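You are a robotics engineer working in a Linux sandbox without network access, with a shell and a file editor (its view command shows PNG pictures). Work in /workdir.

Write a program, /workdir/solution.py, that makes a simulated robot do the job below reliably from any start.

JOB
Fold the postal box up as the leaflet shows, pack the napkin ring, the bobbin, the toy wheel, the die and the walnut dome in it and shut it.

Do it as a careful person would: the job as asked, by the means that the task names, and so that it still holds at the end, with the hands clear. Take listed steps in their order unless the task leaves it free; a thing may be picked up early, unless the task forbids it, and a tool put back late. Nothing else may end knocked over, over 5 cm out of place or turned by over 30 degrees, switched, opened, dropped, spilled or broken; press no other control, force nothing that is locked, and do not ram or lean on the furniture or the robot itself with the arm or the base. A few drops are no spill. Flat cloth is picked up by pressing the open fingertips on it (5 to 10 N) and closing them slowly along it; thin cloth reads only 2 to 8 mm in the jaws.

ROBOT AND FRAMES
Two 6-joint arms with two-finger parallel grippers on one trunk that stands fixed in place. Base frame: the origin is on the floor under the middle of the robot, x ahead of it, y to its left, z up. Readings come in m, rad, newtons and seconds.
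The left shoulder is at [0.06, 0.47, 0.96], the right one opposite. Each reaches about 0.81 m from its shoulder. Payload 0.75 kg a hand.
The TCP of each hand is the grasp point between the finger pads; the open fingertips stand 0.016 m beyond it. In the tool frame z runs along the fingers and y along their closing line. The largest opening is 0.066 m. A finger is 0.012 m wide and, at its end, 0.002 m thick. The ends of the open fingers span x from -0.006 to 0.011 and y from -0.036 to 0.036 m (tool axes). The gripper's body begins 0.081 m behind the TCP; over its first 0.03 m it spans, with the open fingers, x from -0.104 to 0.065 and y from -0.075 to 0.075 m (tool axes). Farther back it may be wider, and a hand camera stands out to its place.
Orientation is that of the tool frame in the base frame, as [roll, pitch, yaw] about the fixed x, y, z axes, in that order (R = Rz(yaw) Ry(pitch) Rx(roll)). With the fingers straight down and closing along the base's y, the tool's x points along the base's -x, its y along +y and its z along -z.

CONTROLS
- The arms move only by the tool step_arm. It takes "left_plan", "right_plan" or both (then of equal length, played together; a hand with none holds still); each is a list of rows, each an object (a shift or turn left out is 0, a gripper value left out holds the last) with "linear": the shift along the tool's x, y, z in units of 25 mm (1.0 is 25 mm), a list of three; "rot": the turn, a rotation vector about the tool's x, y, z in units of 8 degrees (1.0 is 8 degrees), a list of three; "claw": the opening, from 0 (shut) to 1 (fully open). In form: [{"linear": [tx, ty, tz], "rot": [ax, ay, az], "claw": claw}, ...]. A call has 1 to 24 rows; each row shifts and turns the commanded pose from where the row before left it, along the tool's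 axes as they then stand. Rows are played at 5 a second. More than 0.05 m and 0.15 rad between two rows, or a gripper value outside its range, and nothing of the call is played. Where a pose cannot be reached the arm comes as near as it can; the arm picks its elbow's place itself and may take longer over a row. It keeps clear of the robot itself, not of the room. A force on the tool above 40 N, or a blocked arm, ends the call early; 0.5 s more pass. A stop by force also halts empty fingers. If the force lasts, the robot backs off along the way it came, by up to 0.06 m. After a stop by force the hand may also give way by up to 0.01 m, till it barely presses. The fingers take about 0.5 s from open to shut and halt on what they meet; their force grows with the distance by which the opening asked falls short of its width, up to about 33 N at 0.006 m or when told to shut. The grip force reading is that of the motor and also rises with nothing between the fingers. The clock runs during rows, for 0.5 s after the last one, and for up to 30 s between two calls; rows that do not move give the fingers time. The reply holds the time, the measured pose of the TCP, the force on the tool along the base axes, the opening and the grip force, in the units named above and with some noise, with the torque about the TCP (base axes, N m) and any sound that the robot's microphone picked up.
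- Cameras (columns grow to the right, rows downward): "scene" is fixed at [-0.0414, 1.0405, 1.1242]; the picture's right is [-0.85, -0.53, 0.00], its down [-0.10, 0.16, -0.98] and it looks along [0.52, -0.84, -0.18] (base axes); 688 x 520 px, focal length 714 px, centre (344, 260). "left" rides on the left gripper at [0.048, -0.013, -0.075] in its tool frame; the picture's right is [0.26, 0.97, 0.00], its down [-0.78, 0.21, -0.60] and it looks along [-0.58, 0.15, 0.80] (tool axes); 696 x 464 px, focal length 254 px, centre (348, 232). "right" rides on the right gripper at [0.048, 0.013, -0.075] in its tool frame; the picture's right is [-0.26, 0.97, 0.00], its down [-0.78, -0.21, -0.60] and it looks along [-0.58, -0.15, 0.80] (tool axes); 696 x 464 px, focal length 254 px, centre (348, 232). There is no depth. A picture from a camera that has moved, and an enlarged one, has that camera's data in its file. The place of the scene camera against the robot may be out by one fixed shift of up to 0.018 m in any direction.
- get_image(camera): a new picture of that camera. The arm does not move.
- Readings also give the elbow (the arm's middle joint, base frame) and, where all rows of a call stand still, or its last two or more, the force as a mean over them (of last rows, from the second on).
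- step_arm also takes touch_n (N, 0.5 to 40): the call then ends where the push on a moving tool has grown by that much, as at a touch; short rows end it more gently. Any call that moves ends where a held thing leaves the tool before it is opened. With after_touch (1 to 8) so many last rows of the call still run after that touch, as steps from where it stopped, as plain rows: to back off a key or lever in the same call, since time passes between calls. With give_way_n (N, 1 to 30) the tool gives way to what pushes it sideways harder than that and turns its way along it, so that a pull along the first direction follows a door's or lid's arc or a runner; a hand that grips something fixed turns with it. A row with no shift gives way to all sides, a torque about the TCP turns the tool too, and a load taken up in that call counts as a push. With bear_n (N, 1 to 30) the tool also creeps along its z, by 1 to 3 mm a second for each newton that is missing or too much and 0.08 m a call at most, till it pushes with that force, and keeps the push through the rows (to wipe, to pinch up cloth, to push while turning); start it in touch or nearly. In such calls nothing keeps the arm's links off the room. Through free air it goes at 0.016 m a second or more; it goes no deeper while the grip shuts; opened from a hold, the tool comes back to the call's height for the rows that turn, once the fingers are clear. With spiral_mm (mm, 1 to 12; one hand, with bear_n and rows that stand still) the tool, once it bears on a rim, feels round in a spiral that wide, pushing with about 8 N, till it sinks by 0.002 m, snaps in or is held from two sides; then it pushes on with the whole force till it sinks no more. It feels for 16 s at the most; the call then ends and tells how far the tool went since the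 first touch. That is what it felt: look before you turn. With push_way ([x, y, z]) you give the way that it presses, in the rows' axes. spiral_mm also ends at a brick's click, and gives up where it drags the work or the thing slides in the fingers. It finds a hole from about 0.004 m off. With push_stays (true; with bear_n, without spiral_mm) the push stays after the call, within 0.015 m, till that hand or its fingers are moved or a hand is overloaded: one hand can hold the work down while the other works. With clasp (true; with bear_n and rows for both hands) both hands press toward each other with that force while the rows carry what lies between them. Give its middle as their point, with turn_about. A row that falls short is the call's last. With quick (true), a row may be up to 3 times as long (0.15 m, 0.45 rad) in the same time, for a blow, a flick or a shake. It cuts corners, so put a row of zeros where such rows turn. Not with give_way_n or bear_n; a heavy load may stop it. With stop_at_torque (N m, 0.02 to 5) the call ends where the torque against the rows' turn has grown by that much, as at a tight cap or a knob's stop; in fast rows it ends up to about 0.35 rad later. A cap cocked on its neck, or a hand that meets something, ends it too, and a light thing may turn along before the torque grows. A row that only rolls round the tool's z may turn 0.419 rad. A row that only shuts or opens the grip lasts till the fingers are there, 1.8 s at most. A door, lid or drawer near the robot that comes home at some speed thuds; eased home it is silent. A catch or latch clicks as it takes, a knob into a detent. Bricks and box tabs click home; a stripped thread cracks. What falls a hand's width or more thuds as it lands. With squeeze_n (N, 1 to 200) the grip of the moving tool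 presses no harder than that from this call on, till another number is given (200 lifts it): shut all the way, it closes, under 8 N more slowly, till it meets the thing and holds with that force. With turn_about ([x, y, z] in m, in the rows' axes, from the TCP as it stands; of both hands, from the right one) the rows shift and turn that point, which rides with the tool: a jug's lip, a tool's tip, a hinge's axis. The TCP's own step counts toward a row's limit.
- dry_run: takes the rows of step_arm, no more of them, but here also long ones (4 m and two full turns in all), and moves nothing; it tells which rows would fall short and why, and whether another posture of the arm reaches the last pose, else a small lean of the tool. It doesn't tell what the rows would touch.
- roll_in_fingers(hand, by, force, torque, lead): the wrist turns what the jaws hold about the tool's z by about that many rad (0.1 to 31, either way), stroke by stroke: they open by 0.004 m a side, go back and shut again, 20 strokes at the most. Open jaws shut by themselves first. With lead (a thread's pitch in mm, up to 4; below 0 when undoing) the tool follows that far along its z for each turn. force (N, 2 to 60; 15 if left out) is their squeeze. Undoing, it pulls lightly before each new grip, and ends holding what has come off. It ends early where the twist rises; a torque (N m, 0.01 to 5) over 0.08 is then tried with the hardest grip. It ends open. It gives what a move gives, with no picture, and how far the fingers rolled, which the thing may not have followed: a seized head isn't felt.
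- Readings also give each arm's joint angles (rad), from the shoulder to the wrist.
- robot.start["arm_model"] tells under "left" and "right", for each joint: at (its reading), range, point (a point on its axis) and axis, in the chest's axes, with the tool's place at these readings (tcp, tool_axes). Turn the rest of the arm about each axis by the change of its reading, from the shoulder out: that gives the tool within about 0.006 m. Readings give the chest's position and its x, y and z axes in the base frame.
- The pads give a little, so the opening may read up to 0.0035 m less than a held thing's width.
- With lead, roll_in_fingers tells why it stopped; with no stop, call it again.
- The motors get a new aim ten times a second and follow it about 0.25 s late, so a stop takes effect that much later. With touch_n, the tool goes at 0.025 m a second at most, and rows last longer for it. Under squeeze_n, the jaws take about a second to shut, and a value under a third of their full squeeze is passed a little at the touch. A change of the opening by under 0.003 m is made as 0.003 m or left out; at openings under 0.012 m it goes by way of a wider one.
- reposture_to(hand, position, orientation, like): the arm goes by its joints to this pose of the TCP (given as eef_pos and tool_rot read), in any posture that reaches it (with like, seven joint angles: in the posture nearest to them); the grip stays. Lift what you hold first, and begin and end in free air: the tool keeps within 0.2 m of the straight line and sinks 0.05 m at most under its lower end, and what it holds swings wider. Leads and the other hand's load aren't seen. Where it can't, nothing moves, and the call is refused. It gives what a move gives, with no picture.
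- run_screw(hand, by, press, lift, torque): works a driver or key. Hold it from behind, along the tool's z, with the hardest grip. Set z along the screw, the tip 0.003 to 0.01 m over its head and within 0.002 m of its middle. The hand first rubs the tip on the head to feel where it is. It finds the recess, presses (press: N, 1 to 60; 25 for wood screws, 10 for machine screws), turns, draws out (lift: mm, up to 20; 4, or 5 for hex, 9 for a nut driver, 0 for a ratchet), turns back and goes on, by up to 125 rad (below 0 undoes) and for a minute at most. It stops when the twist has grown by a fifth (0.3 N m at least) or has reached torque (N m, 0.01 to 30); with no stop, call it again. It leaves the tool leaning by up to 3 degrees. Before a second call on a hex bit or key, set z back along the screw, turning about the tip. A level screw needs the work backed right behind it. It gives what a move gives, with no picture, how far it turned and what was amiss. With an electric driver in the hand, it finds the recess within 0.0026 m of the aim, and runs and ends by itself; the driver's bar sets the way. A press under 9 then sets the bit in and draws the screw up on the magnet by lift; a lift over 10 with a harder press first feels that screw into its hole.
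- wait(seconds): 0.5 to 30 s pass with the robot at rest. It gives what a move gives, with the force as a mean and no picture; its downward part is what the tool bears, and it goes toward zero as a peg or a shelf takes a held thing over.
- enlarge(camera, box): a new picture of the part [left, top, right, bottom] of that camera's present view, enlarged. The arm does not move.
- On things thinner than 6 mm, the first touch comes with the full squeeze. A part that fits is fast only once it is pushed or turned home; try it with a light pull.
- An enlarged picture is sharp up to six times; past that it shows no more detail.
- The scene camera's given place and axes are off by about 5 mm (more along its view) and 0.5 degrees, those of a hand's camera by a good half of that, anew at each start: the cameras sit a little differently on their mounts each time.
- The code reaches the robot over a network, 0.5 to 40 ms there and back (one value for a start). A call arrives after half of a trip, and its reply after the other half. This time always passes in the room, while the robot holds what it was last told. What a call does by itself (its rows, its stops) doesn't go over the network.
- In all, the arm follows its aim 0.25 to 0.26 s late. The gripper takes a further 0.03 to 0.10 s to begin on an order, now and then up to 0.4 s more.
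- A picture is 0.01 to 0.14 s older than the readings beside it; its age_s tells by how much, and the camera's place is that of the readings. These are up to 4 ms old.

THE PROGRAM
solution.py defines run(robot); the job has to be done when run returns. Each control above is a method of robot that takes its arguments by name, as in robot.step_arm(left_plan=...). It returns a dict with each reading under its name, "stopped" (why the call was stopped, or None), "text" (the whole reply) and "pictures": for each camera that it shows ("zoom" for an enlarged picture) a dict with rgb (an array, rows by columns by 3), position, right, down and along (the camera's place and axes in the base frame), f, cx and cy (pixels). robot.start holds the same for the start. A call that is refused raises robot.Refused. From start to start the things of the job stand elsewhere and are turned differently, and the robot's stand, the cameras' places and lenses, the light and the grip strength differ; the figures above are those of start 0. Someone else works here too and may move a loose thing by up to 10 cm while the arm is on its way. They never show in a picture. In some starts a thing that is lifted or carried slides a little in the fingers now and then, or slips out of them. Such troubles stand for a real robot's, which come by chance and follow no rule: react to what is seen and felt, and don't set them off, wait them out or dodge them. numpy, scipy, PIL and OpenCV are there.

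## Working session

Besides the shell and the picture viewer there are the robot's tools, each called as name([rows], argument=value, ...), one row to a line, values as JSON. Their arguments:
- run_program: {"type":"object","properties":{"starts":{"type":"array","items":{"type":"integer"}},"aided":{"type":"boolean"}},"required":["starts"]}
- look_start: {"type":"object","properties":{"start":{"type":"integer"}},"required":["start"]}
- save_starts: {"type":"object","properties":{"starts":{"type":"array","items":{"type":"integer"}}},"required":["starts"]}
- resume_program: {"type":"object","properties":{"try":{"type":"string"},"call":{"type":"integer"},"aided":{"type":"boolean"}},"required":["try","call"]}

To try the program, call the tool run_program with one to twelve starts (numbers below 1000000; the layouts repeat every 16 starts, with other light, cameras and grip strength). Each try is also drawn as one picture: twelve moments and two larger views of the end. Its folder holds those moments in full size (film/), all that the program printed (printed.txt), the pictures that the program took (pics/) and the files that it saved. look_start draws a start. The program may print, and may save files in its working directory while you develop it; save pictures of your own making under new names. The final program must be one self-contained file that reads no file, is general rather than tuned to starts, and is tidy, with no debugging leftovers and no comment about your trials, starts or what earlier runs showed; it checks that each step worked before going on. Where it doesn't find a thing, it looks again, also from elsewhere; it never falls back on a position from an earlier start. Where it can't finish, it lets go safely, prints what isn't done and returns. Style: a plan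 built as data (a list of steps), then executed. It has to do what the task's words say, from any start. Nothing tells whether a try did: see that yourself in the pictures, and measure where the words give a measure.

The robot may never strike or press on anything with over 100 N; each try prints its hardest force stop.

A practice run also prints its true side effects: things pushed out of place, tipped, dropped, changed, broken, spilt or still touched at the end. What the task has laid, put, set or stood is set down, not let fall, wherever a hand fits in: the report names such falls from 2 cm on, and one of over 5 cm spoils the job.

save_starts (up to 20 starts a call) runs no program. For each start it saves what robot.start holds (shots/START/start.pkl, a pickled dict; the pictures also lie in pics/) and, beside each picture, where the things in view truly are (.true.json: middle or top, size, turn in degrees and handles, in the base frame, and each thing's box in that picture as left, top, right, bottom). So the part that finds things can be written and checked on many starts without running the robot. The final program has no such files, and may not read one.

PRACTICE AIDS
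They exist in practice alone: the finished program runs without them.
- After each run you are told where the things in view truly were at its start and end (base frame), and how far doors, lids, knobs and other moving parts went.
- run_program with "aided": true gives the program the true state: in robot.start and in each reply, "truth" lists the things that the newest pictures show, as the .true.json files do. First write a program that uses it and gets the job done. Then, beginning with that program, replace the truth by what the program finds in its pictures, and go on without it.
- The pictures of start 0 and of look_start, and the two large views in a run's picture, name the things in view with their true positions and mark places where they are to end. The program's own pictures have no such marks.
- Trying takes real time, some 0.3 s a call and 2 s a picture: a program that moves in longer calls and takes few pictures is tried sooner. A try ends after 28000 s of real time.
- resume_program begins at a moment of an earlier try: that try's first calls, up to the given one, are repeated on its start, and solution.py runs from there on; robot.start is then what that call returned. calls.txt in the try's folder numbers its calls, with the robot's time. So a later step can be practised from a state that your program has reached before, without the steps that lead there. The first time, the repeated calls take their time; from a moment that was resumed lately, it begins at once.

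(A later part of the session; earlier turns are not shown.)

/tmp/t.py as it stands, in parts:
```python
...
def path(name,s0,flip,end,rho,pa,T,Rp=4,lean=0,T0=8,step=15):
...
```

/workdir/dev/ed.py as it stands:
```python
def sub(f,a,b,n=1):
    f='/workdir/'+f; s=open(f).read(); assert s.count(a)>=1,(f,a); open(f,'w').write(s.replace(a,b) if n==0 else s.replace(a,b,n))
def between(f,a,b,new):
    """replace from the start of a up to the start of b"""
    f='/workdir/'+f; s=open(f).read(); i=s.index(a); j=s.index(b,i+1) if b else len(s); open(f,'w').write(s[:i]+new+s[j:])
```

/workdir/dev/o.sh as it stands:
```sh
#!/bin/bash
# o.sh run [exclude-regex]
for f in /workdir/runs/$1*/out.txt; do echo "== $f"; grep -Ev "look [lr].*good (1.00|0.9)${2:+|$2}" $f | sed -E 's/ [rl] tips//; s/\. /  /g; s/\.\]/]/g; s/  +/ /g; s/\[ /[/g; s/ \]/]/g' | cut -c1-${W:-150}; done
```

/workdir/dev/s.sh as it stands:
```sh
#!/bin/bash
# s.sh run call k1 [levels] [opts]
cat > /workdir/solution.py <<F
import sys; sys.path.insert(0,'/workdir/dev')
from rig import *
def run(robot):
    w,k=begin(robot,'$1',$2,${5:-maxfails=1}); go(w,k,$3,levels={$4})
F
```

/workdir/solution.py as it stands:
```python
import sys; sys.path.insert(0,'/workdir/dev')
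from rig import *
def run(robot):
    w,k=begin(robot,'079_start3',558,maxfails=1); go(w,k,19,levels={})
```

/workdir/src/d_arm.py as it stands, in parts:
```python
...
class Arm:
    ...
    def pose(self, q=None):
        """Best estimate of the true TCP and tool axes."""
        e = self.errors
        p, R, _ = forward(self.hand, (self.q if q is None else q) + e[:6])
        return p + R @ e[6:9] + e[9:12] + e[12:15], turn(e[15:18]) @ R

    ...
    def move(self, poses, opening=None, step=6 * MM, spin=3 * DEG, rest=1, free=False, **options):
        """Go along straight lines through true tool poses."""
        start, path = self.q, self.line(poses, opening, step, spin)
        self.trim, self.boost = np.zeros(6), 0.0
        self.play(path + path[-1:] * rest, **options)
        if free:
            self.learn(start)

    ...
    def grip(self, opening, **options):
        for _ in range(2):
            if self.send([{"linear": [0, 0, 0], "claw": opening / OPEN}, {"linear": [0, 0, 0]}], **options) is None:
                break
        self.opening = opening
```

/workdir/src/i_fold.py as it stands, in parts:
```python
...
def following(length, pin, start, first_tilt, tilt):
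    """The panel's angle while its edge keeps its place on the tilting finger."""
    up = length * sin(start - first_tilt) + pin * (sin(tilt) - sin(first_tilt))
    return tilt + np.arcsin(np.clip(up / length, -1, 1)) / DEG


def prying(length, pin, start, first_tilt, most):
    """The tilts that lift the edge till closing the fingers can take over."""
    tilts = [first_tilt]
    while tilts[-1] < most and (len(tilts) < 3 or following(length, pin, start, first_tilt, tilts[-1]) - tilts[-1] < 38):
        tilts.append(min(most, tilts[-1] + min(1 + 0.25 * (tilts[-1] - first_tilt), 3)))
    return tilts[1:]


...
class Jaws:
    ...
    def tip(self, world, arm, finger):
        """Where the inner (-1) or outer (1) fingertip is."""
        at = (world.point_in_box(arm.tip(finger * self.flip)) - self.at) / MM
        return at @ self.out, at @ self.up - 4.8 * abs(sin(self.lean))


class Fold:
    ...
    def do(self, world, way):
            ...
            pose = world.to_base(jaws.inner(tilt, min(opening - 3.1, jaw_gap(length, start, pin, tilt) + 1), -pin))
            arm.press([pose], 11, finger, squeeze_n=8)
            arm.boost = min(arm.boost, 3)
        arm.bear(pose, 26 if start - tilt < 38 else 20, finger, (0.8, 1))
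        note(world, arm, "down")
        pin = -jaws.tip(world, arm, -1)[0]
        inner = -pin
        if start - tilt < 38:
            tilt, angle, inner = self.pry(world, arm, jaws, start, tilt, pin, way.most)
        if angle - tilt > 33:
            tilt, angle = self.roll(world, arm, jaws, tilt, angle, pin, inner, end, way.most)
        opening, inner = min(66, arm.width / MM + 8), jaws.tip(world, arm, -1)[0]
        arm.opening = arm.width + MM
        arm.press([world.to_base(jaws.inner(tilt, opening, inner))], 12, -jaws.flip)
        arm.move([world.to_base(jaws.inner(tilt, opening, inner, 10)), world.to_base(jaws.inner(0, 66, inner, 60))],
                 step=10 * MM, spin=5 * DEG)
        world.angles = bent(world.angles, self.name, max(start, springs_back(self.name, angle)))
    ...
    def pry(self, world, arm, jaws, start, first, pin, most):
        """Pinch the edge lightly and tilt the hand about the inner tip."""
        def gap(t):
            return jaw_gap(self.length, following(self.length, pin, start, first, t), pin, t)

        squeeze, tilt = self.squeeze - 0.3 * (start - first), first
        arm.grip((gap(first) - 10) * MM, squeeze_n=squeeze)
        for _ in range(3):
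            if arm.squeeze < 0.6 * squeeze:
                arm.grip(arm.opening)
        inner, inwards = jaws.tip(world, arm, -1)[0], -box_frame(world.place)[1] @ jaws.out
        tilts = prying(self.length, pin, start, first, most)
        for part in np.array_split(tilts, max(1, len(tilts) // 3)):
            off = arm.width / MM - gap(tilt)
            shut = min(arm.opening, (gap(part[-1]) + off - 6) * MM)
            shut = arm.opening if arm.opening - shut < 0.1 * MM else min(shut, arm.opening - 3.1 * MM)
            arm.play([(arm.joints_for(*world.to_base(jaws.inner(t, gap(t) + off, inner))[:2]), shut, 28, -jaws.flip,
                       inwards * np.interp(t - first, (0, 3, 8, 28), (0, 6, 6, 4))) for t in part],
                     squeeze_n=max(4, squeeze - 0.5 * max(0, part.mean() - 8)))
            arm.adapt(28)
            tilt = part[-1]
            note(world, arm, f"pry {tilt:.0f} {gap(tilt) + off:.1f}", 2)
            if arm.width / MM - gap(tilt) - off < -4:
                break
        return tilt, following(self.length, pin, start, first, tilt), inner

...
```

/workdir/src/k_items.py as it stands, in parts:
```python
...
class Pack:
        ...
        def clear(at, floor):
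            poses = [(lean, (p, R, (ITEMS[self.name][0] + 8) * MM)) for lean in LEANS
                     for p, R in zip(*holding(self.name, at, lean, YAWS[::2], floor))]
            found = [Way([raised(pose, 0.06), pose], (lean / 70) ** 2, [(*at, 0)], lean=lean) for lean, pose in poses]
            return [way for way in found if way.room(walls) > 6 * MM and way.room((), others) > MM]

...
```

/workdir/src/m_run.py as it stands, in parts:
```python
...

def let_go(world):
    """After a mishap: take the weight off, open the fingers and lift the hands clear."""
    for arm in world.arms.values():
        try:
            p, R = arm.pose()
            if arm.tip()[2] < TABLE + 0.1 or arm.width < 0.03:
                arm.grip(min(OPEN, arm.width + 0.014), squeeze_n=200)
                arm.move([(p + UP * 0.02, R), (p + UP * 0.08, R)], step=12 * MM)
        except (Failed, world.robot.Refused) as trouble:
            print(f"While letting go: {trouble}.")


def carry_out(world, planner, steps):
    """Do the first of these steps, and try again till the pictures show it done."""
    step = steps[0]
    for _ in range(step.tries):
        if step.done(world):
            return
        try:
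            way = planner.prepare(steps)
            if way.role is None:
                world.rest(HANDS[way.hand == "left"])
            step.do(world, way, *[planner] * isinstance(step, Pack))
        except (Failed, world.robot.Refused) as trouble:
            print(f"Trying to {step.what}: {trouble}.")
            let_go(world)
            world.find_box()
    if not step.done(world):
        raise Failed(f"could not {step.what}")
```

```bash
cd /workdir; W=170 dev/o.sh 080 'drag|roll|pry'
```

```text
== /workdir/runs/080_start3/out.txt
MARK 558 0s 0s [13] fold the right lid wing to 50 degrees
 route from [0.107 0.34] 44 -> [0.31 0.361] 44 right cost 0.00 score 1.30 {'most': 44} (1, 0)
 566 took die: [286.2 -131.8 11.1] [269.8 -155.9 11] lag [-1 1.1 -0.7] F [-2 0 2] w 29.2/0.0 sq 16
 572 left die: [270.6 36.8 74.2] [261.3 -0.3 74.5] lag [1.5 0.6 5.8] F [1 -1 -3] w 38.2/38.2 sq 0
 route from [0.107 0.34] 44 -> [0.31 0.361] 44 right cost 0.00 score 1.30 {'most': 44} (1, 0)
 T 577 {die: (0.486, 0.04, 0.755, 0)}
 580 took die: [273.1 17.4 6.6] [244.8 24.6 6.7] lag [4 -0.6 2] F [-0 3 1] w 29.2/0.0 sq 16
 586 left die: [361.5 57.8 76] [324.4 67.2 76.1] lag [-1 -2.1 2.6] F [-0 1 -2] w 38.2/38.2 sq 0
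 route from [0.107 0.34] 44 -> [0.31 0.361] 44 right cost 0.00 score 1.30 {'most': 44} (1, 0)
 T 590 {die: (0.516, 0.125, 0.755, 0)}
 590 look r n 37 good 0.76 dx [-0.1 -2 0.3] err [3.3 -5.8] -0.4 
 T 601 {box: (0.45, -0.044, 45.0, 0)}
 doubt 1.0 601 look r n 163 good 0.79 dx [26.3 -4.2 -0.1] err [1.4 -8.2] -0.9 
 route from [0.282 0.356] 44 -> here right cost 0.16 score 1.14 {'most': 44} (1, 10)
 608 touch: [-189.6 113.5 -1.5] [-189.5 49.6 1.5] lag [3.4 1.5 1] F [-7 -2 9] w 63.9/66.0 sq 0
 611 down: [-187.7 111.7 -1.9] [-187.7 50.3 0.6] lag [-1.7 -0.9 1.7] F [7 4 23] w 61.4/60.8 sq 1
 T 624 {right lid wing: 35, box: (0.455, -0.049, 46.0, 0)}
 route from [0.281 0.364] 45 -> here right cost 0.10 score 1.20 {'most': 44} (1, 0)
 630 touch: [-186.9 111.2 -2.3] [-186.9 45.3 0.4] lag [0.8 -0.1 0.9] F [-0 -0 5] w 66.0/66.0 sq 0
 633 down: [-186.7 105.3 -2.6] [-186.5 45.4 0.1] lag [-0.3 -0.3 1.3] F [3 1 24] w 60.0/59.7 sq 0
 T 646 {right lid wing: 96, left lid wing: 1}
MARK 646 1211s 109s [14] fold the right lid wing to 88 degrees
MARK 646 1211s 109s [15] fold the left lid wing to 50 degrees
 route from [0.282 0.365] 45 -> here right cost 0.14 score 0.83 {'most': 39} (-1, 0)
 649 look r n 94 good 0.89 dx [0.4 -0.6 0] err [2 -8.8] -0.9 {'left lid wing': (0, 1)}
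 653 touch: [-212.7 -49.6 0.2] [-212.1 -115.5 -3] lag [1.4 -0.5 1.5] F [-2 1 8] w 66.0/66.0 sq 0
 656 down: [-212.6 -50.5 -0.3] [-212.7 -113.3 -3] lag [0.3 0.8 1.9] F [1 -0 24] w 62.8/62.9 sq 0
 T 664 {left lid wing: 6}
 route from [0.281 0.366] 45 -> here right cost 0.14 score 0.73 {'most': 39} (-1, 0)
 670 touch: [-214.2 -49.8 0.4] [-214.2 -113.4 -2.7] lag [3 -1.4 1.1] F [-6 2 12] w 63.7/66.0 sq 0
 673 down: [-213.5 -51.9 -0.4] [-213.4 -112.4 -2.9] lag [-0.7 2 1.7] F [3 -5 26] w 60.5/60.6 sq 0
 T 681 {left lid wing: 12, box: (0.452, -0.05, 45.0, 0)}
 route from [0.279 0.364] 44 -> here right cost 0.14 score 1.06 {'most': 39} (-1, 0)
 688 touch: [-210.3 -49.7 0.1] [-210.3 -115.6 -2.9] lag [-0.6 -0.1 1] F [-0 -0 2] w 66.0/66.0 sq 0
 691 down: [-210.4 -50.2 -0.2] [-210.7 -112.8 -2.8] lag [0.3 0.8 1.2] F [1 -2 16] w 62.6/62.1 sq 0
 T 703 {left lid wing: 39, lid flap: 1, box: (0.445, -0.04, 44.0, 0)}
 doubt 3.2 703 look r n 158 good 0.85 dx [-0.8 -17.2 0.1] err [2.3 -9.9] -0.9 {'left lid wing': (37, 39)}
 route from [0.281 0.352] 43 -> here right cost 0.00 score 1.30 {'most': 44} (-1, 0)
 706 look r n 64 good 0.88 dx [0 -1 -0.3] err [1.9 -9.4] -1.0 {'left lid wing': (38, 39)}
 710 touch: [-213.1 -44.6 -0.1] [-213.1 -108.2 -3.1] lag [2 -0.3 1.2] F [-4 1 6] w 63.7/66.0 sq 0
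 712 down: [-213 -45 -0.5] [-213.1 -108.4 -3.4] lag [-0.1 0.3 1.5] F [2 1 20] w 63.5/63.7 sq 0
 T 724 {left lid wing: 96}
 doubt 3.0 724 look r n 187 good 0.75 dx [-0.9 -0.9 -0.1] err [2.8 -9] -0.9 {'left lid wing': (95, 96)}
MARK 724 1348s 188s [16] fold the left lid wing to 88 degrees
MARK 724 1348s 188s [17] fold the lid flap to 50 degrees
 route from [0.282 0.35] 43 -> [0.31 0.373] 44 right cost 0.00 score 1.30 {'most': 44} (-1, 0)
 T 727 {wall top: 80}
 T 736 {box: (0.475, -0.033, 44.0, 0)}
 SYNC place
 doubt 1.1 736 look r n 142 good 0.61 dx [2.1 7.4 -0.1] err [3.6 -6.7] -0.2 
 route from [0.31 0.367] 44 -> here right cost 0.06 score 1.24 {'most': 44} (-1, 10)
 743 touch: [-267.9 -1.4 0.9] [-333.7 -1.2 -1.4] lag [3.2 1.2 1.2] F [-3 -1 6] w 65.8/66.0 sq 0
 746 down: [-269 -1.1 0.4] [-328.7 -1.4 -2.1] lag [1.2 -0 2] F [-4 0 17] w 59.8/59.5 sq 0
 T 760 {lid flap: 41, box: (0.481, -0.027, 44.0, 0)}
 doubt 5.1 760 look r n 114 good 0.85 dx [-3.8 1.9 -0.2] err [-1.7 -10.4] 0.2 {'lid flap': (39, 41)}
 route from [0.312 0.365] 44 -> here right cost 0.00 score 1.30 {'most': 44} (-1, 0)
 763 look r n 68 good 0.75 dx [-2.6 -1.1 0.2] err [-0.2 -8.9] 0.0 {'lid flap': (42, 41)}
 767 touch: [-259.4 0.1 0] [-324.9 0.1 -2.6] lag [2.1 -0.1 1] F [-5 0 9] w 65.5/66.0 sq 1
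 769 down: [-259.4 -0.2 0.1] [-324.8 -0.1 -2.6] lag [-0.1 0.2 1] F [2 -2 23] w 65.5/65.5 sq 0
 T 779 {lid flap: 94}
MARK 779 1446s 246s [18] fold the lid flap to 94 degrees
 route from [0.315 0.365] 44 -> here right cost 0.00 score 1.30 {'most': 35} (-1, 0)
 785 touch: [-258.5 -0.6 0.3] [-298.4 -0.5 -2.4] lag [2 0.5 1] F [-0 0 6] w 40.0/39.7 sq 0
 786 down: [-258.2 -0.6 0.4] [-298.4 -0.7 -2.5] lag [-0.2 -0 1.1] F [1 -0 22] w 40.3/40.0 sq 1
 T 795 {lid flap: 99}
MARK 795 1473s 265s [19] end
```

```bash
cd /workdir; dev/s.sh 080_start3 795 21 '19:2,20:2' 'maxfails=0,scene=True'; sed -n '/MARK 558/,/MARK 724/p' runs/080_start3/out.txt | grep -E 'pry|roll|down|^   T|STOP' | sed -E 's/ [rl] tips//; s/\. /  /g; s/\.\]/]/g; s/  +/ /g; s/\[ /[/g; s/ \]/]/g' | cut -c1-130
```

```text
 T 577 {die: (0.486, 0.04, 0.755, 0)}
 T 590 {die: (0.516, 0.125, 0.755, 0)}
 T 601 {box: (0.45, -0.044, 45.0, 0)}
 611 down: [-187.7 111.7 -1.9] [-187.7 50.3 0.6] lag [-1.7 -0.9 1.7] F [7 4 23] w 61.4/60.8 sq 1
 613 pry 1 54.9: [-188.6 110.3 1.2] [-189.1 55.8 0.6] lag [-0.7 -0.3 2.2] F [7 11 27] w 54.5/48.2 sq 16
 614 pry 9 53.3: [-189 107.8 8.3] [-189.3 54.7 0.7] lag [-0.4 0.4 2.3] F [9 10 26] w 53.6/45.1 sq 16
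 615 pry 18 52.4: [-190.1 103.4 16.8] [-190.2 54.6 1] lag [0.6 1.5 2.2] F [9 8 28] w 51.3/45.1 sq 13
 616 pry 27 48.1: [-190.5 98.1 23.2] [-190.5 54.3 1.3] lag [1 0.7 1.9] F [4 6 28] w 49.0/42.0 sq 9
 617 pry 36 44.8: [-190.9 91.6 28.7] [-191 54.2 1.8] lag [1.4 0.8 1.5] F [-1 5 27] w 46.0/38.8 sq 5
 618 pry 44 41.3: [-190.7 84.8 31.9] [-190.7 54.2 2.1] lag [1 0.8 1.3] F [-3 4 28] w 42.6/35.3 sq 6
 619 roll 44 116 27.6: [-190.7 89.7 29.4] [-190.1 63.2 2.6] lag [0.7 -10.7 -2.1] F [-2 9 25] w 37.7/27.6 sq 8
 T 624 {right lid wing: 35, box: (0.455, -0.049, 46.0, 0)}
 633 down: [-186.7 105.3 -2.6] [-186.5 45.4 0.1] lag [-0.3 -0.3 1.3] F [3 1 24] w 60.0/59.7 sq 0
 635 pry -0 51.0: [-186.7 91.5 -0.1] [-186.6 46.2 0.1] lag [-0.3 2.8 1.3] F [5 5 27] w 45.3/45.0 sq 2
 636 roll 27 91 40.8: [-186.9 84.1 19.7] [-186.8 46.4 0.9] lag [0 -0.6 1.3] F [-1 1 20] w 42.1/40.8 sq 0
 637 roll 42 119 29.3: [-187 69.1 20.5] [-187.1 48.2 1.8] lag [0.2 -1.3 1.6] F [0 1 17] w 28.1/29.3 sq 0
 638 roll 41 139 19.7: [-187.3 62.9 13.8] [-187.4 49.3 1.7] lag [0.4 -2.2 1.8] F [-0 3 18] w 18.2/19.7 sq 0
 639 roll 32 160 12.6: [-187.2 58.7 7.4] [-187.3 49.1 1.4] lag [0.3 -2 1.7] F [3 2 20] w 11.3/12.6 sq 0
 640 roll 0 180 9.2: [-187 56.6 2.7] [-187.1 43.3 2.8] lag [0.2 1.1 -1.3] F [-4 0 30] w 13.3/9.2 sq 13
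 T 646 {right lid wing: 96, left lid wing: 1}
 656 down: [-212.6 -50.5 -0.3] [-212.7 -113.3 -3] lag [0.3 0.8 1.9] F [1 -0 24] w 62.8/62.9 sq 0
 658 pry 3 61.1: [-212.4 -50.8 -0.3] [-212.5 -111.9 3.3] lag [0.1 0.1 2] F [4 -8 29] w 61.2/51.1 sq 18
 659 pry 15 59.9: [-212.6 -51.4 0.3] [-213 -100.3 12.6] lag [0.3 -3.7 3.3] F [6 -2 19] w 50.4/51.1 sq 0
 T 664 {left lid wing: 6}
 673 down: [-213.5 -51.9 -0.4] [-213.4 -112.4 -2.9] lag [-0.7 2 1.7] F [3 -5 26] w 60.5/60.6 sq 0
 675 pry 3 59.3: [-214 -52.3 -0.2] [-214 -111.3 3.1] lag [-0.1 0.2 1.7] F [6 -10 28] w 59.1/49.8 sq 18
 676 pry 15 56.8: [-216.2 -51.7 0] [-216.6 -102.4 13] lag [2 -2.3 2.6] F [6 -6 20] w 52.4/49.8 sq 9
 T 681 {left lid wing: 12, box: (0.452, -0.05, 45.0, 0)}
 691 down: [-210.4 -50.2 -0.2] [-210.7 -112.8 -2.8] lag [0.3 0.8 1.2] F [1 -2 16] w 62.6/62.1 sq 0
 693 pry 1 57.0: [-210.6 -53.3 -0.2] [-210.7 -110.3 0.8] lag [0.3 -0 1.5] F [4 -8 20] w 57.0/50.5 sq 14
 694 pry 9 55.4: [-210.5 -53.4 -0.3] [-210.5 -108.2 8] lag [0.2 0 1.7] F [11 -7 26] w 55.4/47.4 sq 16
 695 pry 18 52.3: [-211.9 -55.2 0.2] [-211.3 -103.6 15.6] lag [1.2 1 1.8] F [7 -7 25] w 50.8/44.3 sq 10
 696 pry 27 46.5: [-212.3 -54.9 0.3] [-211.8 -96.9 21.6] lag [1.6 1.7 1.6] F [0 -8 28] w 47.1/40.5 sq 6
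 697 roll 35 94 37.6: [-211.9 -59.7 0.7] [-211.9 -92.7 24.6] lag [1.4 6.9 0.8] F [-1 -8 26] w 40.7/37.6 sq 9
 698 roll 39 115 27.0: [-211.6 -58.2 1] [-211.9 -87.8 25.6] lag [1.2 8.7 -2] F [-4 -13 30] w 38.4/27.0 sq 11
 T 703 {left lid wing: 39, lid flap: 1, box: (0.445, -0.04, 44.0, 0)}
 712 down: [-213 -45 -0.5] [-213.1 -108.4 -3.4] lag [-0.1 0.3 1.5] F [2 1 20] w 63.5/63.7 sq 0
 713 roll 15 65 50.9: [-213.2 -45.1 -0.1] [-213.4 -95.4 13.1] lag [0.2 0.4 1.6] F [-1 -1 19] w 52.0/50.9 sq 3
 714 roll 32 92 42.4: [-213.1 -46 0.3] [-213.1 -81.4 22.7] lag [-0.2 0.5 2.1] F [0 -0 18] w 41.9/42.4 sq 0
 715 roll 41 119 29.1: [-213.9 -47.3 0.7] [-213.6 -69.1 19.9] lag [0.6 1.9 2] F [0 -1 22] w 29.0/29.1 sq 0
 716 roll 40 140 19.9: [-214.1 -48.4 0.5] [-214 -62.3 12.5] lag [0.9 2.3 2.7] F [2 -2 24] w 18.4/19.9 sq 0
 717 roll 31 160 12.9: [-214 -48.6 0.3] [-213.9 -58.5 6.2] lag [0.7 2.6 2.4] F [2 -2 22] w 11.5/12.9 sq 0
 718 roll 0 180 9.6: [-213.9 -43.6 2.1] [-213.9 -56.9 2.2] lag [0.8 0.1 -1.1] F [-4 -2 38] w 13.3/9.6 sq 15
 T 724 {left lid wing: 96}
```

resume_program(try="080_start3", call=795, aided=true)

```text
start 3: the program ran to its end; ended at 1486 s after 18 calls; force stops 2, the hardest at 40 N; side effects: post box is still touched; picture: runs/081_start3/film.png
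truly, at the start (base frame, m): postal box middle [0.255, -0.203, 0.741], turned 140.0 degrees; napkin ring middle [0.468, 0.046, 0.754], turned -119.0 degrees; postal box inside top [0.254, -0.204, 0.743], turned 140.0 degrees; bobbin middle [0.523, 0.001, 0.756], turned -124.0 degrees; toy wheel middle [0.474, -0.061, 0.75], turned -117.0 degrees; die middle [0.605, -0.07, 0.755], turned -96.0 degrees; walnut dome middle [0.562, -0.12, 0.754], turned -128.0 degrees; leaflet middle [0.421, -0.423, 0.873], turned -136.0 degrees; postal box left side middle [0.334, -0.269, 0.741], turned to 0.0 degrees (shut 90.0, open 0.0); postal box left back ear middle [0.265, -0.352, 0.741], turned to 0.0 degrees (shut 90.0, open 0.0); postal box left front ear middle [0.405, -0.184, 0.741], turned to -0.0 degrees (shut 90.0, open 0.0); postal box right front ear middle [0.247, -0.052, 0.741], turned to -0.0 degrees (shut 90.0, open 0.0); postal box inner wall middle [0.356, -0.082, 0.741], turned to 0.0 degrees (shut 90.0, open 0.0); postal box wall top middle [0.34, -0.101, 0.741], turned to 0.0 degrees (shut 90.0, open 0.0); postal box back wall middle [0.185, -0.286, 0.741], turned to -0.0 degrees (shut 90.0, open 0.0); postal box left lid wing middle [0.189, -0.427, 0.741], turned to 0.0 degrees (shut 90.0, open 0.0)
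truly, at the end (base frame, m): postal box middle [0.478, -0.049, 0.741], turned 134.0 degrees; napkin ring middle [0.598, 0.047, 0.754], turned -134.0 degrees; bobbin middle [0.684, -0.182, 0.756], turned 161.0 degrees; toy wheel middle [0.578, -0.185, 0.75], turned -132.0 degrees; die middle [0.516, 0.125, 0.755], turned -59.0 degrees; walnut dome middle [0.627, -0.126, 0.754], turned -129.0 degrees; postal box inner wall middle [0.535, 0.007, 0.764], turned to 98.6 degrees (shut 90.0, open 0.0); postal box right side middle [0.42, 0.01, 0.763], turned to 88.4 degrees (shut 90.0, open 0.0); postal box right front ear middle [0.499, 0.049, 0.764], turned to 89.8 degrees (shut 90.0, open 0.0); postal box front wall middle [0.54, 0.012, 0.763], turned to 89.4 degrees (shut 90.0, open 0.0); postal box wall top middle [0.538, 0.009, 0.785], turned to 80.3 degrees (shut 90.0, open 0.0); postal box lid flap middle [0.255, -0.264, 0.742], turned to 0.3 degrees (shut 90.0, open 0.0); postal box left side middle [0.535, -0.108, 0.763], turned to 88.6 degrees (shut 90.0, open 0.0); postal box lid middle [0.326, -0.196, 0.742], turned to -0.0 degrees (shut 90.0, open 0.0); postal box right back ear middle [0.374, -0.068, 0.764], turned to 79.9 degrees (shut 90.0, open 0.0); postal box back wall middle [0.4, -0.124, 0.742], turned to 0.0 degrees (shut 90.0, open 0.0)
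truly, parts that move: postal box left side turns from 90 (shut) to 0 (open) degrees: 0 at the start, 0 to 88.8 on the way, 88.6 at the end; postal box left back ear turns from 90 (shut) to 0 (open) degrees: 0 at the start, 0 to 81.8 on the way, 81.7 at the end; postal box left front ear turns from 90 (shut) to 0 (open) degrees: -0 at the start, -0 to -0 on the way, -0 at the end; postal box right front ear turns from 90 (shut) to 0 (open) degrees: -0 at the start, -0 to 89.8 on the way, 89.8 at the end; postal box inner wall turns from 90 (shut) to 0 (open) degrees: 0 at the start, 0 to 98.6 on the way, 98.6 at the end; postal box wall top turns from 90 (shut) to 0 (open) degrees: 0 at the start, 0 to 80.8 on the way, 80.3 at the end; postal box back wall turns from 90 (shut) to 0 (open) degrees: -0 at the start, -0.5 to 0.3 on the way, 0 at the end; postal box left lid wing turns from 90 (shut) to 0 (open) degrees: 0 at the start, -0.5 to 35.6 on the way, 10.6 at the end
```

```bash
cd /workdir; W=170 dev/o.sh 081 'drag|roll|pry'
```

```text
== /workdir/runs/081_start3/out.txt
MARK 795 0s 0s [19] lift the lid
 route from [0.316 0.365] 44 -> here right cost 0.20 score 1.03 {'grip': (0, 1, 0), 'top': 42} 
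 T 799 {lid flap: 0, right lid wing: 9, box: (0.478, -0.049, 44.0, 0)}
 799 look l n 114 good 0.02 dx [0 -0 -0] err [3.7 14.3] -0.0 
 804 pin: [-1.3 0.1 4.1] [1.5 -1.5 4.1] lag [-0.1 0.7 -0] F [-0 -3 23] w 3.2/4.0 sq 0
 805 look r n 8 good 0.00 dx [0 0 0] err [3.7 14.2] -0.0 {'lid flap': (99, 0)}
 808 grip: [-292.2 -0.6 17.2] [-292.2 -0.6 17.2] lag [2.1 0.6 -2.4] F [1 0 2] w 0.0/0.0 sq 26
Trying to lift the lid: the flap is not in the fingers.
 STOP 810 stopped in row 1 (left hand): the force on the tool passed its limit at 40 N (the readings are from after the stop); the
While letting go: the left arm was stopped in row 1 (left hand): the force on the tool passed its limit at 40 N (the readings are from after the stop); the commanded pose
Traceback (most recent call last):
 File "/workdir/dev/rig.py", line 101, in go
 OPT['step']=k; OPT['level']=levels.get(k,1); mark(w,k,plan[k].what); carry_out(w,P,plan[k:])
 ~~~~~~~~~^^^^^^^^^^^^^^
 File "/workdir/src/m_run.py", line 40, in carry_out
 world.find_box()
 ~~~~~~~~~~~~~~^^
 File "/workdir/dev/rig.py", line 72, in find_box
 if OPT['fails']>OPT.get('maxfails',2): raise SystemExit
 ^^^^^^^^^^^^^^^^
SystemExit
```

```bash
cd /workdir; ls -d --time-style=full-iso -l runs/* | awk '{print $7,$9}' | cut -c1-8,19- | tr '\n' ' ' | cut -c1-2600; echo; ls runs/080_start3 | grep -v '^p0' | head -30; cat src/k_items.py
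```

```text
00:05:26 runs/002_start13 00:07:07 runs/003_start14 00:08:55 runs/004_start14 00:13:29 runs/005_start14 00:19:31 runs/006_start0 00:19:31 runs/006_start14 00:22:07 runs/007_start14 00:26:40 runs/008_start14 00:29:41 runs/009_start14 00:31:53 runs/010_start14 00:38:00 runs/011_start14 00:40:32 runs/012_start14 00:44:59 runs/013_start14 00:48:59 runs/014_start14 00:50:39 runs/015_start14 00:55:58 runs/016_start14 00:54:54 runs/016_start30 00:59:05 runs/017_start14 01:02:41 runs/018_start14 01:04:09 runs/019_start14 01:14:32 runs/020_start14 01:19:01 runs/021_start14 01:17:45 runs/021_start3 01:22:08 runs/022_start14 01:26:41 runs/023_start14 01:47:11 runs/024_start14 01:48:43 runs/025_start14 01:50:25 runs/026_start14 01:51:58 runs/027_start14 01:52:40 runs/028_start14 01:53:27 runs/029_start14 01:54:09 runs/030_start14 01:55:43 runs/031_start14 01:56:38 runs/032_start14 01:57:25 runs/033_start14 01:58:27 runs/034_start14 01:59:09 runs/035_start14 02:01:04 runs/036_start14 02:09:34 runs/037_start14 02:29:00 runs/038_start14 02:30:25 runs/039_start14 02:32:14 runs/040_start14 02:34:01 runs/041_start14 02:36:47 runs/042_start14 02:38:54 runs/043_start14 02:40:35 runs/044_start14 02:42:17 runs/045_start14 02:44:09 runs/046_start14 02:46:46 runs/047_start14 02:58:51 runs/048_start14 03:06:47 runs/049_start14 03:30:34 runs/050_start14 03:31:43 runs/051_start14 03:32:47 runs/052_start14 03:34:17 runs/053_start14 03:35:53 runs/054_start14 03:37:21 runs/055_start14 03:39:47 runs/056_start14 03:52:58 runs/057_start14 03:55:45 runs/058_start14 03:58:08 runs/059_start14 04:00:31 runs/060_start14 04:04:24 runs/061_start14 04:08:20 runs/062_start14 04:22:23 runs/063_start0 04:22:31 runs/063_start1 04:22:12 runs/063_start11 04:22:30 runs/063_start13 04:22:12 runs/063_start5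 04:22:13 runs/063_start8 04:39:51 runs/064_start1 04:45:24 runs/065_start0 04:42:13 runs/065_start1 04:49:57 runs/066_start0 04:52:39 runs/067_start1 04:56:08 runs/067_start5 05:04:39 runs/068_start0 05:37:41 runs/069_start3 05:38:47 runs/070_start3 05:49:28 runs/071_start3 05:57:56 runs/072_start3 06:05:08 runs/073_start3 06:07:19 runs/074_start3 06:09:37 runs/075_start3 06:12:39 runs/076_start3 06:16:23 runs/077_start3 06:18:37 runs/078_start3 06:22:26 runs/079_start3 06:28:30 runs/080_start3 06:33:08 runs/081_start3 

calls.txt
film
film.png
log.pkl
mark558.pkl
mark646.pkl
mark724.pkl
mark779.pkl
mark795.pkl
out.txt
pics
pics.pkl
printed.txt
shots.pkl
solution.py


# ---------------------------------------------------------------- carrying the things

GRIPS = {"napkin ring": (15, 7), "bobbin": (28, 10), "toy wheel": (12, 5), "die": (17, 7),
         "walnut dome": (10, 3)}                                # height of the hold and the tips' way past it, mm
LEANS = (0, 12, -12, 24, -24, 34, -34, 42, -42, 49, -49)
YAWS = np.arange(0, 360, 15) * DEG
OVER_THINGS, OVER_WALLS = 40 * MM, 52 * MM


def holding(name, at, lean, yaws, floor=TABLE):
    """Tool poses that hold a thing standing at a place, closing along each of the yaws."""
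    R = box_frame(np.outer(yaws, UP))[1] @ axes(-UP, X_) @ turn(Y_ * lean * DEG)
    height, past = np.array(GRIPS[name]) * MM
    return np.asarray(at)[..., None, :2] @ np.eye(2, 3) + UP * (floor + height) + R @ (UP * past - TIP), R


def hold_scores(world, hand, name, at, lean, yaws, opening, floor=TABLE):
    """How well a hand can hold a thing at a place, at each yaw; 1 is ample."""
    p, R = holding(name, at, lean, yaws, floor)
    p, R = np.stack([p, p + UP * 0.06], 1), np.stack([R, R], 1)
    q = world.arms[hand].joints_for(p, R)
    score = np.minimum(joint_margin(q) / 0.12, 1.3)
    i = np.flatnonzero(score > 0)
    if len(i):
        solids = world.obstacles(hand, but=name, arms=False, thick=HALF)
        gaps = [distance(placed(BODY, p[i], R[i]), solids) / 0.02, distance(fingers_at(p[i], R[i], opening), solids) / 0.006,
                (distance(link_points(hand, q[i], p[i], R[i]), solids) - 0.035) / 0.02,
                (placed(CORNERS, p[i], R[i])[..., 2] - TABLE) / 0.02]
        score[i] = np.min([score[i], *(gap.min((1, 2)) for gap in gaps)], 0)
    return score - (lean / 75) ** 2


def pick_yaws(world, name):
    """The ways in which the fingers may close on a thing, and what each costs. They set a die square by themselves."""
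    if name != "die":
        return YAWS, 0
    askew = np.tile([0, 8, -8, 16, -16], 4)
    return world.items[name][2] + (np.repeat(range(0, 360, 90), 5) + askew) * DEG, (askew / 28) ** 2


def picks(world, name):
    """The scores and yaws of each hand and lean that can pick a thing up."""
    found, (yaws, cost) = {}, pick_yaws(world, name)
    for hand, lean in product(HANDS, LEANS):
        score = hold_scores(world, hand, name, world.items[name], lean, yaws, min(OPEN, ITEMS[name][0] * MM + 0.022)) - cost
        if score.max() > 0:
            found[hand, lean] = score, yaws
    return found


def transport(world, name, options, to, floor=TABLE):
    """The best (score, hand, lean, yaw at the thing, yaw at the place) to bring a thing to a place."""
    best = (0, None)
    for (hand, lean), (first, yaws) in options.items():
        if first.max() > best[0]:
            second = hold_scores(world, hand, name, to, lean, YAWS, ITEMS[name][0] * MM + 0.008, floor)
            arm = world.arms[hand]
            qa, qb = (np.nan_to_num(arm.joints_for(*holding(name, at, lean, y)))
                      for at, y in ((world.items[name], yaws), (to, YAWS)))
            score = np.minimum(first[:, None], second) - 0.06 * np.abs(qa[:, None] - qb).max(2)
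            score -= 0.01 * np.abs(qa - arm.goal).max(1)[:, None]
            i, j = np.unravel_index(score.argmax(), score.shape)
            if score[i, j] > best[0]:
                best = score[i, j], hand, lean, yaws[i], YAWS[j]
    return best if best[1] else None


def carry(world, name, to, slot=None):
    """Bring a thing to a place on the table, or to a slot in the box."""
    width, floor = ITEMS[name][0] * MM, TABLE + 2 * HALF * (slot is not None)

    def pose(at, yaw, level_of, up=0.0):
        p, R = holding(name, at, lean, [yaw], level_of)
        return p[0] + UP * up, R[0]

    for _ in range(4):
        choice = transport(world, name, picks(world, name), to, floor)
        if choice is None:
            raise Failed(f"no hand can bring the {name} there")
        _, hand, lean, yaw, last_yaw = choice
        arm, was, wide = world.arms[hand], world.items[name].copy(), min(OPEN, width + 0.022)
        world.rest(HANDS[hand == "left"])
        world.travel(hand, (*pose(was, yaw, TABLE, 0.06), OPEN))
        world.spot(hand, name)
        if np.linalg.norm((world.items[name] - was)[:2]) < 12 * MM:
            break
    else:
        raise Failed(f"the {name} does not stay put")
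    at = world.items[name]
    if name == "die":
        askew = wrap(4 * (at[2] - yaw)) / 4
        yaw += askew - np.clip(askew, -16 * DEG, 16 * DEG)
    arm.move([(*pose(at, yaw, TABLE, 0.03), wide)], free=True)
    arm.move([pose(at, yaw, TABLE)], free=True)
    arm.grip(0, squeeze_n=18)
    note(world, arm, "took " + name, 2)
    if abs(arm.width - width + 1.5 * MM) > 6 * MM:
        raise Failed(f"the {name} is not in the fingers")
    held, low = arm.width, arm.pose()[0][2] - pose(at, yaw, TABLE)[0][2]

    def check():
        if arm.width < held - 5 * MM:
            world.lost(name, arm.tip())
            raise Failed(f"the {name} slipped out")

    arm.move([pose(at, yaw, TABLE, OVER_THINGS + low)], step=10 * MM)
    check()
    high = OVER_WALLS if slot is not None or bend(world.angles, "right side") > 10 else OVER_THINGS
    world.ferry(hand, name, pose(to, last_yaw, TABLE, high + low), high + low)
    check()
    if slot is not None:
        heading = world.place[2]
        world.look(hand)
        to, last_yaw = world.to_base((np.r_[slot, 0], np.eye(3)))[0], last_yaw + world.place[2] - heading
    arm.move([pose(to, last_yaw, floor, 12 * MM + low)], free=True)
    arm.move([pose(to, last_yaw, floor, low - MM)], step=3 * MM)
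    check()
    arm.grip(min(OPEN, held + 0.009), squeeze_n=200)
    arm.move([pose(to, last_yaw, floor, 0.07)], step=10 * MM)
    note(world, arm, "left " + name, 2)
    world.items[name] = np.r_[to[:2], last_yaw]
    if slot is not None:
        world.packed[name] = world.items.pop(name)
    return hand


class Pack:
    """Set a thing down in the box. The things stand like the five on a die, so the fingers fit between them."""

    tries = 4
    SLOTS = {"napkin ring": (-38, -34), "bobbin": (-3, 0), "toy wheel": (-38, 34), "die": (32, -34), "walnut dome": (32, 34)}
    COUNTER = 0.165, 0                                          # where a far thing is stood to be taken anew

    def __init__(self, name):
        self.name, self.what, self.slot = name, f"pack the {name}", np.array(self.SLOTS[name]) * MM
        self.direct = frozenset()                               # the hands and leans that can fetch it from where it is

    def done(self, world):
        return self.name in world.packed

    def result(self, angles):
        return angles

    def ways(self, angles):
        before = list(self.SLOTS.items())[:list(ITEMS).index(self.name)]
        walls, ways = panel_solids(angles, 2.5 * MM), []
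        others = walls + [item_solid(name, np.array(slot) * MM, HALF) for name, slot in before]

        def clear(at, floor):
            poses = [(lean, (p, R, (ITEMS[self.name][0] + 8) * MM)) for lean in LEANS
                     for p, R in zip(*holding(self.name, at, lean, YAWS[::2], floor))]
            found = [Way([raised(pose, 0.06), pose], (lean / 70) ** 2, [(*at, 0)], lean=lean) for lean, pose in poses]
            return [way for way in found if way.room(walls) > 6 * MM and way.room((), others) > MM]

        counter = clear(self.COUNTER, -HALF)
        for way, hand in product(clear(self.slot, HALF), HANDS):
            again = [other for other in counter if other.lean == way.lean and np.allclose(other.R, way.R)]
            if (hand, way.lean) in self.direct:
                ways.append(copy(way))
            elif again and abs(way.lean) < 30:
                ways.append(Way([way.pose(0), way.pose(1), again[0].pose(1)], way.cost + 0.4, again[0].support,
                                helpers=[(counter, np.arange(len(counter)))]))
            else:
                continue
            ways[-1].role = hand
        return ways

    def do(self, world, way, planner):
        to = world.to_base((np.r_[self.slot, 0], np.eye(3)))[0]
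        if (transport(world, self.name, picks(world, self.name), to, TABLE + 2 * HALF) or [0])[0] < ENOUGH / 2:
            planner.bring_nearer(self.name, to)
        carry(world, self.name, to, self.slot)
```

```bash
cd /workdir; cat > /tmp/e.py <<'E'
import sys; sys.path.insert(0,'/workdir/dev')
from ed import *
sub('src/i_fold.py','    tries = 4\n','    tries = 5\n')
sub('src/i_fold.py','tilt, angle, inner = self.pry(world, arm, jaws, start, tilt, pin, way.most)','tilt, angle, pin, inner = self.pry(world, arm, jaws, start, tilt, pin, way.most)')
sub('src/i_fold.py','''        tilts = prying(self.length, pin, start, first, most)
''','''        pin += np.clip(arm.width / MM - gap(first) + 1.5, -8, 0)
        tilts = prying(self.length, pin, start, first, most)
''')
sub('src/i_fold.py','return tilt, following(self.length, pin, start, first, tilt), inner','return tilt, following(self.length, pin, start, first, tilt), pin, inner')
between('src/m_run.py','def let_go','def carry_out','''def let_go(world):
    """After a mishap: take the weight off, open the fingers and lift the hands clear."""
    for arm in world.arms.values():
        try:
            p, R = arm.pose()
            if arm.tip()[2] < TABLE + 0.1 or arm.width < 0.03:
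                arm.opening = arm.width if arm.squeeze < 5 else arm.opening
                arm.move([(p + UP * 4 * MM, R)])
                arm.grip(min(OPEN, arm.width + 0.012 * (arm.squeeze > 2)), squeeze_n=200)
                arm.move([(p + UP * 0.02, R), (p + UP * 0.08, R)], step=12 * MM)
        except (Failed, world.robot.Refused) as trouble:
            print(f"While letting go: {trouble}.")


''')
E
python /tmp/e.py; cat dev/ed.py; sed -n 10,32p src/m_run.py; dev/s.sh 079_start3 558 27 '19:2,20:2,26:2' 'maxfails=1,scene=True'
```

```text
def sub(f,a,b,n=1):
    f='/workdir/'+f; s=open(f).read(); assert s.count(a)>=1,(f,a); open(f,'w').write(s.replace(a,b) if n==0 else s.replace(a,b,n))
def between(f,a,b,new):
    """replace from the start of a up to the start of b"""
    f='/workdir/'+f; s=open(f).read(); i=s.index(a); j=s.index(b,i+1) if b else len(s); open(f,'w').write(s[:i]+new+s[j:])
                                                    ("lid flap", (94, 99))) for angles in ((50, 68), last)]
    return plan + [Lift(), Swing(shut=False), *map(Pack, ITEMS), Swing(shut=True)]


def let_go(world):
    """After a mishap: take the weight off, open the fingers and lift the hands clear."""
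    for arm in world.arms.values():
        try:
            p, R = arm.pose()
            if arm.tip()[2] < TABLE + 0.1 or arm.width < 0.03:
                arm.opening = arm.width if arm.squeeze < 5 else arm.opening
                arm.move([(p + UP * 4 * MM, R)])
                arm.grip(min(OPEN, arm.width + 0.012 * (arm.squeeze > 2)), squeeze_n=200)
                arm.move([(p + UP * 0.02, R), (p + UP * 0.08, R)], step=12 * MM)
        except (Failed, world.robot.Refused) as trouble:
            print(f"While letting go: {trouble}.")


def carry_out(world, planner, steps):
    """Do the first of these steps, and try again till the pictures show it done."""
    step = steps[0]
    for _ in range(step.tries):
        if step.done(world):
```

resume_program(try="079_start3", call=558, aided=true)

```text
start 3: the program ran to its end; ended at 1513 s after 269 calls; force stops 0; side effects: none; picture: runs/082_start3/film.png
truly, at the start (base frame, m): postal box middle [0.255, -0.203, 0.741], turned 140.0 degrees; napkin ring middle [0.468, 0.046, 0.754], turned -119.0 degrees; postal box inside top [0.254, -0.204, 0.743], turned 140.0 degrees; bobbin middle [0.523, 0.001, 0.756], turned -124.0 degrees; toy wheel middle [0.474, -0.061, 0.75], turned -117.0 degrees; die middle [0.605, -0.07, 0.755], turned -96.0 degrees; walnut dome middle [0.562, -0.12, 0.754], turned -128.0 degrees; leaflet middle [0.421, -0.423, 0.873], turned -136.0 degrees; postal box left side middle [0.334, -0.269, 0.741], turned to 0.0 degrees (shut 90.0, open 0.0); postal box left back ear middle [0.265, -0.352, 0.741], turned to 0.0 degrees (shut 90.0, open 0.0); postal box left front ear middle [0.405, -0.184, 0.741], turned to -0.0 degrees (shut 90.0, open 0.0);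 postal box right front ear middle [0.247, -0.052, 0.741], turned to -0.0 degrees (shut 90.0, open 0.0); postal box inner wall middle [0.356, -0.082, 0.741], turned to 0.0 degrees (shut 90.0, open 0.0); postal box wall top middle [0.34, -0.101, 0.741], turned to 0.0 degrees (shut 90.0, open 0.0); postal box back wall middle [0.185, -0.286, 0.741], turned to -0.0 degrees (shut 90.0, open 0.0); postal box left lid wing middle [0.189, -0.427, 0.741], turned to 0.0 degrees (shut 90.0, open 0.0)
truly, at the end (base frame, m): postal box middle [0.446, -0.06, 0.741], turned 137.0 degrees; napkin ring middle [0.598, 0.047, 0.754], turned -134.0 degrees; postal box inside top [0.445, -0.061, 0.743], turned 137.0 degrees; bobbin middle [0.684, -0.182, 0.756], turned 161.0 degrees; toy wheel middle [0.578, -0.185, 0.75], turned -132.0 degrees; die middle [0.518, 0.122, 0.755], turned -60.0 degrees; walnut dome middle [0.627, -0.126, 0.754], turned -129.0 degrees; postal box wall top middle [0.503, 0.0, 0.785], turned to 80.3 degrees (shut 90.0, open 0.0); postal box inner wall middle [0.501, -0.002, 0.764], turned to 98.6 degrees (shut 90.0, open 0.0); postal box front wall middle [0.506, 0.003, 0.763], turned to 89.4 degrees (shut 90.0, open 0.0); postal box left front ear middle [0.543, -0.037, 0.764], turned to 89.5 degrees (shut 90.0, open 0.0); postal box right side middle [0.386, -0.004, 0.763], turned to 88.4 degrees (shut 90.0, open 0.0); postal box left side middle [0.506, -0.117, 0.763], turned to 88.6 degrees (shut 90.0, open 0.0); postal box left back ear middle [0.429, -0.163, 0.763], turned to 81.7 degrees (shut 90.0, open 0.0); postal box right back ear middle [0.344, -0.084, 0.764], turned to 80.9 degrees (shut 90.0, open 0.0); postal box back wall middle [0.372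, -0.139, 0.744], turned to 6.8 degrees (shut 90.0, open 0.0)
truly, parts that move: postal box left side turns from 90 (shut) to 0 (open) degrees: 0 at the start, 0 to 88.8 on the way, 88.6 at the end; postal box left back ear turns from 90 (shut) to 0 (open) degrees: 0 at the start, 0 to 81.8 on the way, 81.7 at the end; postal box left front ear turns from 90 (shut) to 0 (open) degrees: -0 at the start, -0 to 89.5 on the way, 89.5 at the end; postal box right front ear turns from 90 (shut) to 0 (open) degrees: -0 at the start, -0 to -0 on the way, -0 at the end; postal box inner wall turns from 90 (shut) to 0 (open) degrees: 0 at the start, 0 to 98.6 on the way, 98.6 at the end; postal box wall top turns from 90 (shut) to 0 (open) degrees: 0 at the start, 0 to 80.8 on the way, 80.3 at the end; postal box back wall turns from 90 (shut) to 0 (open) degrees: -0 at the start, -0.3 to 30.1 on the way, 6.8 at the end; postal box left lid wing turns from 90 (shut) to 0 (open) degrees: 0 at the start, 0 to 172 on the way, 101.8 at the end
```

```bash
cd /workdir; W=170 dev/o.sh 082 'drag|roll|pry|touch|down' | awk '/\[19\]/{f=1} f||/MARK| T /'
```

```text
MARK 558 0s 0s [13] fold the right lid wing to 50 degrees
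 T 577 {die: (0.484, 0.04, 0.755, 0)}
 T 590 {die: (0.518, 0.122, 0.755, 0)}
 T 601 {box: (0.451, -0.045, 44.0, 0)}
 T 619 {right lid wing: 5, left lid wing: 1}
 T 641 {right lid wing: 34, box: (0.46, -0.05, 47.0, 0)}
 T 662 {right lid wing: 96}
MARK 662 1235s 126s [14] fold the right lid wing to 88 degrees
MARK 662 1235s 126s [15] fold the left lid wing to 50 degrees
 T 683 {left lid wing: 36, lid flap: 1, box: (0.453, -0.041, 47.0, 0)}
 T 703 {right lid wing: 92, left lid wing: 102}
MARK 703 1312s 174s [16] fold the left lid wing to 88 degrees
MARK 703 1312s 174s [17] fold the lid flap to 50 degrees
 T 726 {lid flap: 43, box: (0.454, -0.038, 47.0, 0)}
 T 745 {lid flap: 94}
MARK 745 1388s 222s [18] fold the lid flap to 94 degrees
MARK 745 1388s 222s [19] lift the lid
 route from [0.289 0.357] 45 -> here right cost 0.07 score 1.18 {'grip': (0, 1, 12), 'top': 50} 
 T 749 {wall top: 80}
 749 look l n 54 good 0.83 dx [0.2 0.2 -0.6] err [1.6 -9.8] -1.6 
 754 pin: [0 3 1.1] [0 -0.3 2.4] lag [0 -1.3 1.5] F [2 7 19] w 3.5/4.0 sq 0
 755 look r n 40 good 0.25 dx [0.3 0 -0] err [1.5 -9.9] -1.6 {'lid flap': (94, 94)}
 758 grip: [-289.9 -0.1 14.5] [-291.7 -0.1 14.6] lag [-0.5 0.1 0.4] F [2 0 3] w 1.8/0.0 sq 33
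 T 759 {lid flap: 93}
 760 top: [-207.5 -0.4 163.6] [-208.9 -0.4 164.8] lag [1.4 0.4 2.3] F [-8 -1 -2] w 1.8/0.0 sq 33
 T 761 {lid flap: 76, right side: 88, lid: 24, right back ear: 81, back wall: 30}
 T 767 {back wall: 5}
 SYNC place
 doubt 8.6 767 look r n 151 good 0.56 dx [-8 4.8 -0] err [8.9 -1.3] -0.9 {'back wall': (3, 5), 'lid': (21, 24), 'lid flap': (82, 76)}
 route from [0.3 0.355] 46 -> [0.27 0.373] 44 right cost 0.27 score 1.03 {'grip': (0, -1, -12), 'top': 42} 
 T 771 {lid: 5}
 771 look r n 53 good 0.62 dx [1 0.6 0.1] err [8.6 -2.2] -0.8 
 T 780 {box: (0.449, -0.065, 46.0, 0)}
 SYNC place
 doubt 1.0 780 look r n 100 good 0.60 dx [4.9 6.5 -0.1] err [1.2 -7.8] -0.7 
 route from [0.267 0.37] 45 -> here right cost 0.00 score 1.03 {'grip': (0, 1, 0), 'top': 50} 
 T 785 {lid flap: 89}
 785 look l n 59 good 0.76 dx [-0 1 -0.8] err [1.5 -8] -0.7 
 791 pin: [-2.4 2.1 3.1] [1.4 -0.1 3.1] lag [0.5 -1 0.9] F [-1 1 16] w 4.4/4.0 sq 0
 795 grip: [-289.2 -0 47] [-291 0 46.9] lag [-0.5 -0 0.8] F [1 0 2] w 1.8/0.0 sq 33
 T 796 {lid flap: 77, lid: 4}
 797 top: [-198 -0.7 174.6] [-199.6 -0.7 175.5] lag [0.8 0.7 2.4] F [-7 -1 -0] w 1.8/0.0 sq 33
 T 798 {lid flap: 59, lid: 29, back wall: 30}
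 T 804 {inner wall: 99, back wall: 6, box: (0.448, -0.062, 46.0, 0)}
 SYNC place
 doubt 9.0 804 look r n 97 good 0.21 dx [-4.7 -0.4 0] err [3 3.4] -0.0 {'back wall': (2, 6), 'lid': (29, 29), 'lid flap': (64, 59)}
 route from [0.273 0.361] 46 -> here right cost 0.20 score 1.07 {'grip': (0, 1, 0), 'top': 42} 
 T 807 {lid flap: 75}
 807 look l n 51 good 0.82 dx [-0.1 6.6 -0.6] err [4.7 -4.7] -0.4 
 813 pin: [24.8 2.2 0.3] [24.8 -1.2 1.7] lag [0.2 -0.5 2.3] F [-1 -2 29] w 3.7/4.0 sq 0
 814 look r n 52 good 0.54 dx [0.4 0.4 -0.1] err [4.6 -5.1] -0.4 {'lid flap': (59, 75)}
 817 grip: [-261.9 -0.8 113.6] [-261.9 -0.8 113.6] lag [1.1 0.8 0.5] F [1 0 2] w 0.0/0.0 sq 26
 T 818 {lid: 8}
Trying to lift the lid: the flap is not in the fingers.
 T 827 {back wall: 7}
 SYNC place
 doubt 1.1 827 look r n 73 good 0.71 dx [6.1 6.3 -0.1] err [1.2 -9.2] -0.9 
Traceback (most recent call last):
 File "/workdir/dev/rig.py", line 101, in go
 OPT['step']=k; OPT['level']=levels.get(k,1); mark(w,k,plan[k].what); carry_out(w,P,plan[k:])
 ~~~~~~~~~^^^^^^^^^^^^^^
 File "/workdir/src/m_run.py", line 44, in carry_out
 raise Failed(f"could not {step.what}")
lib.Failed: could not lift the lid
```

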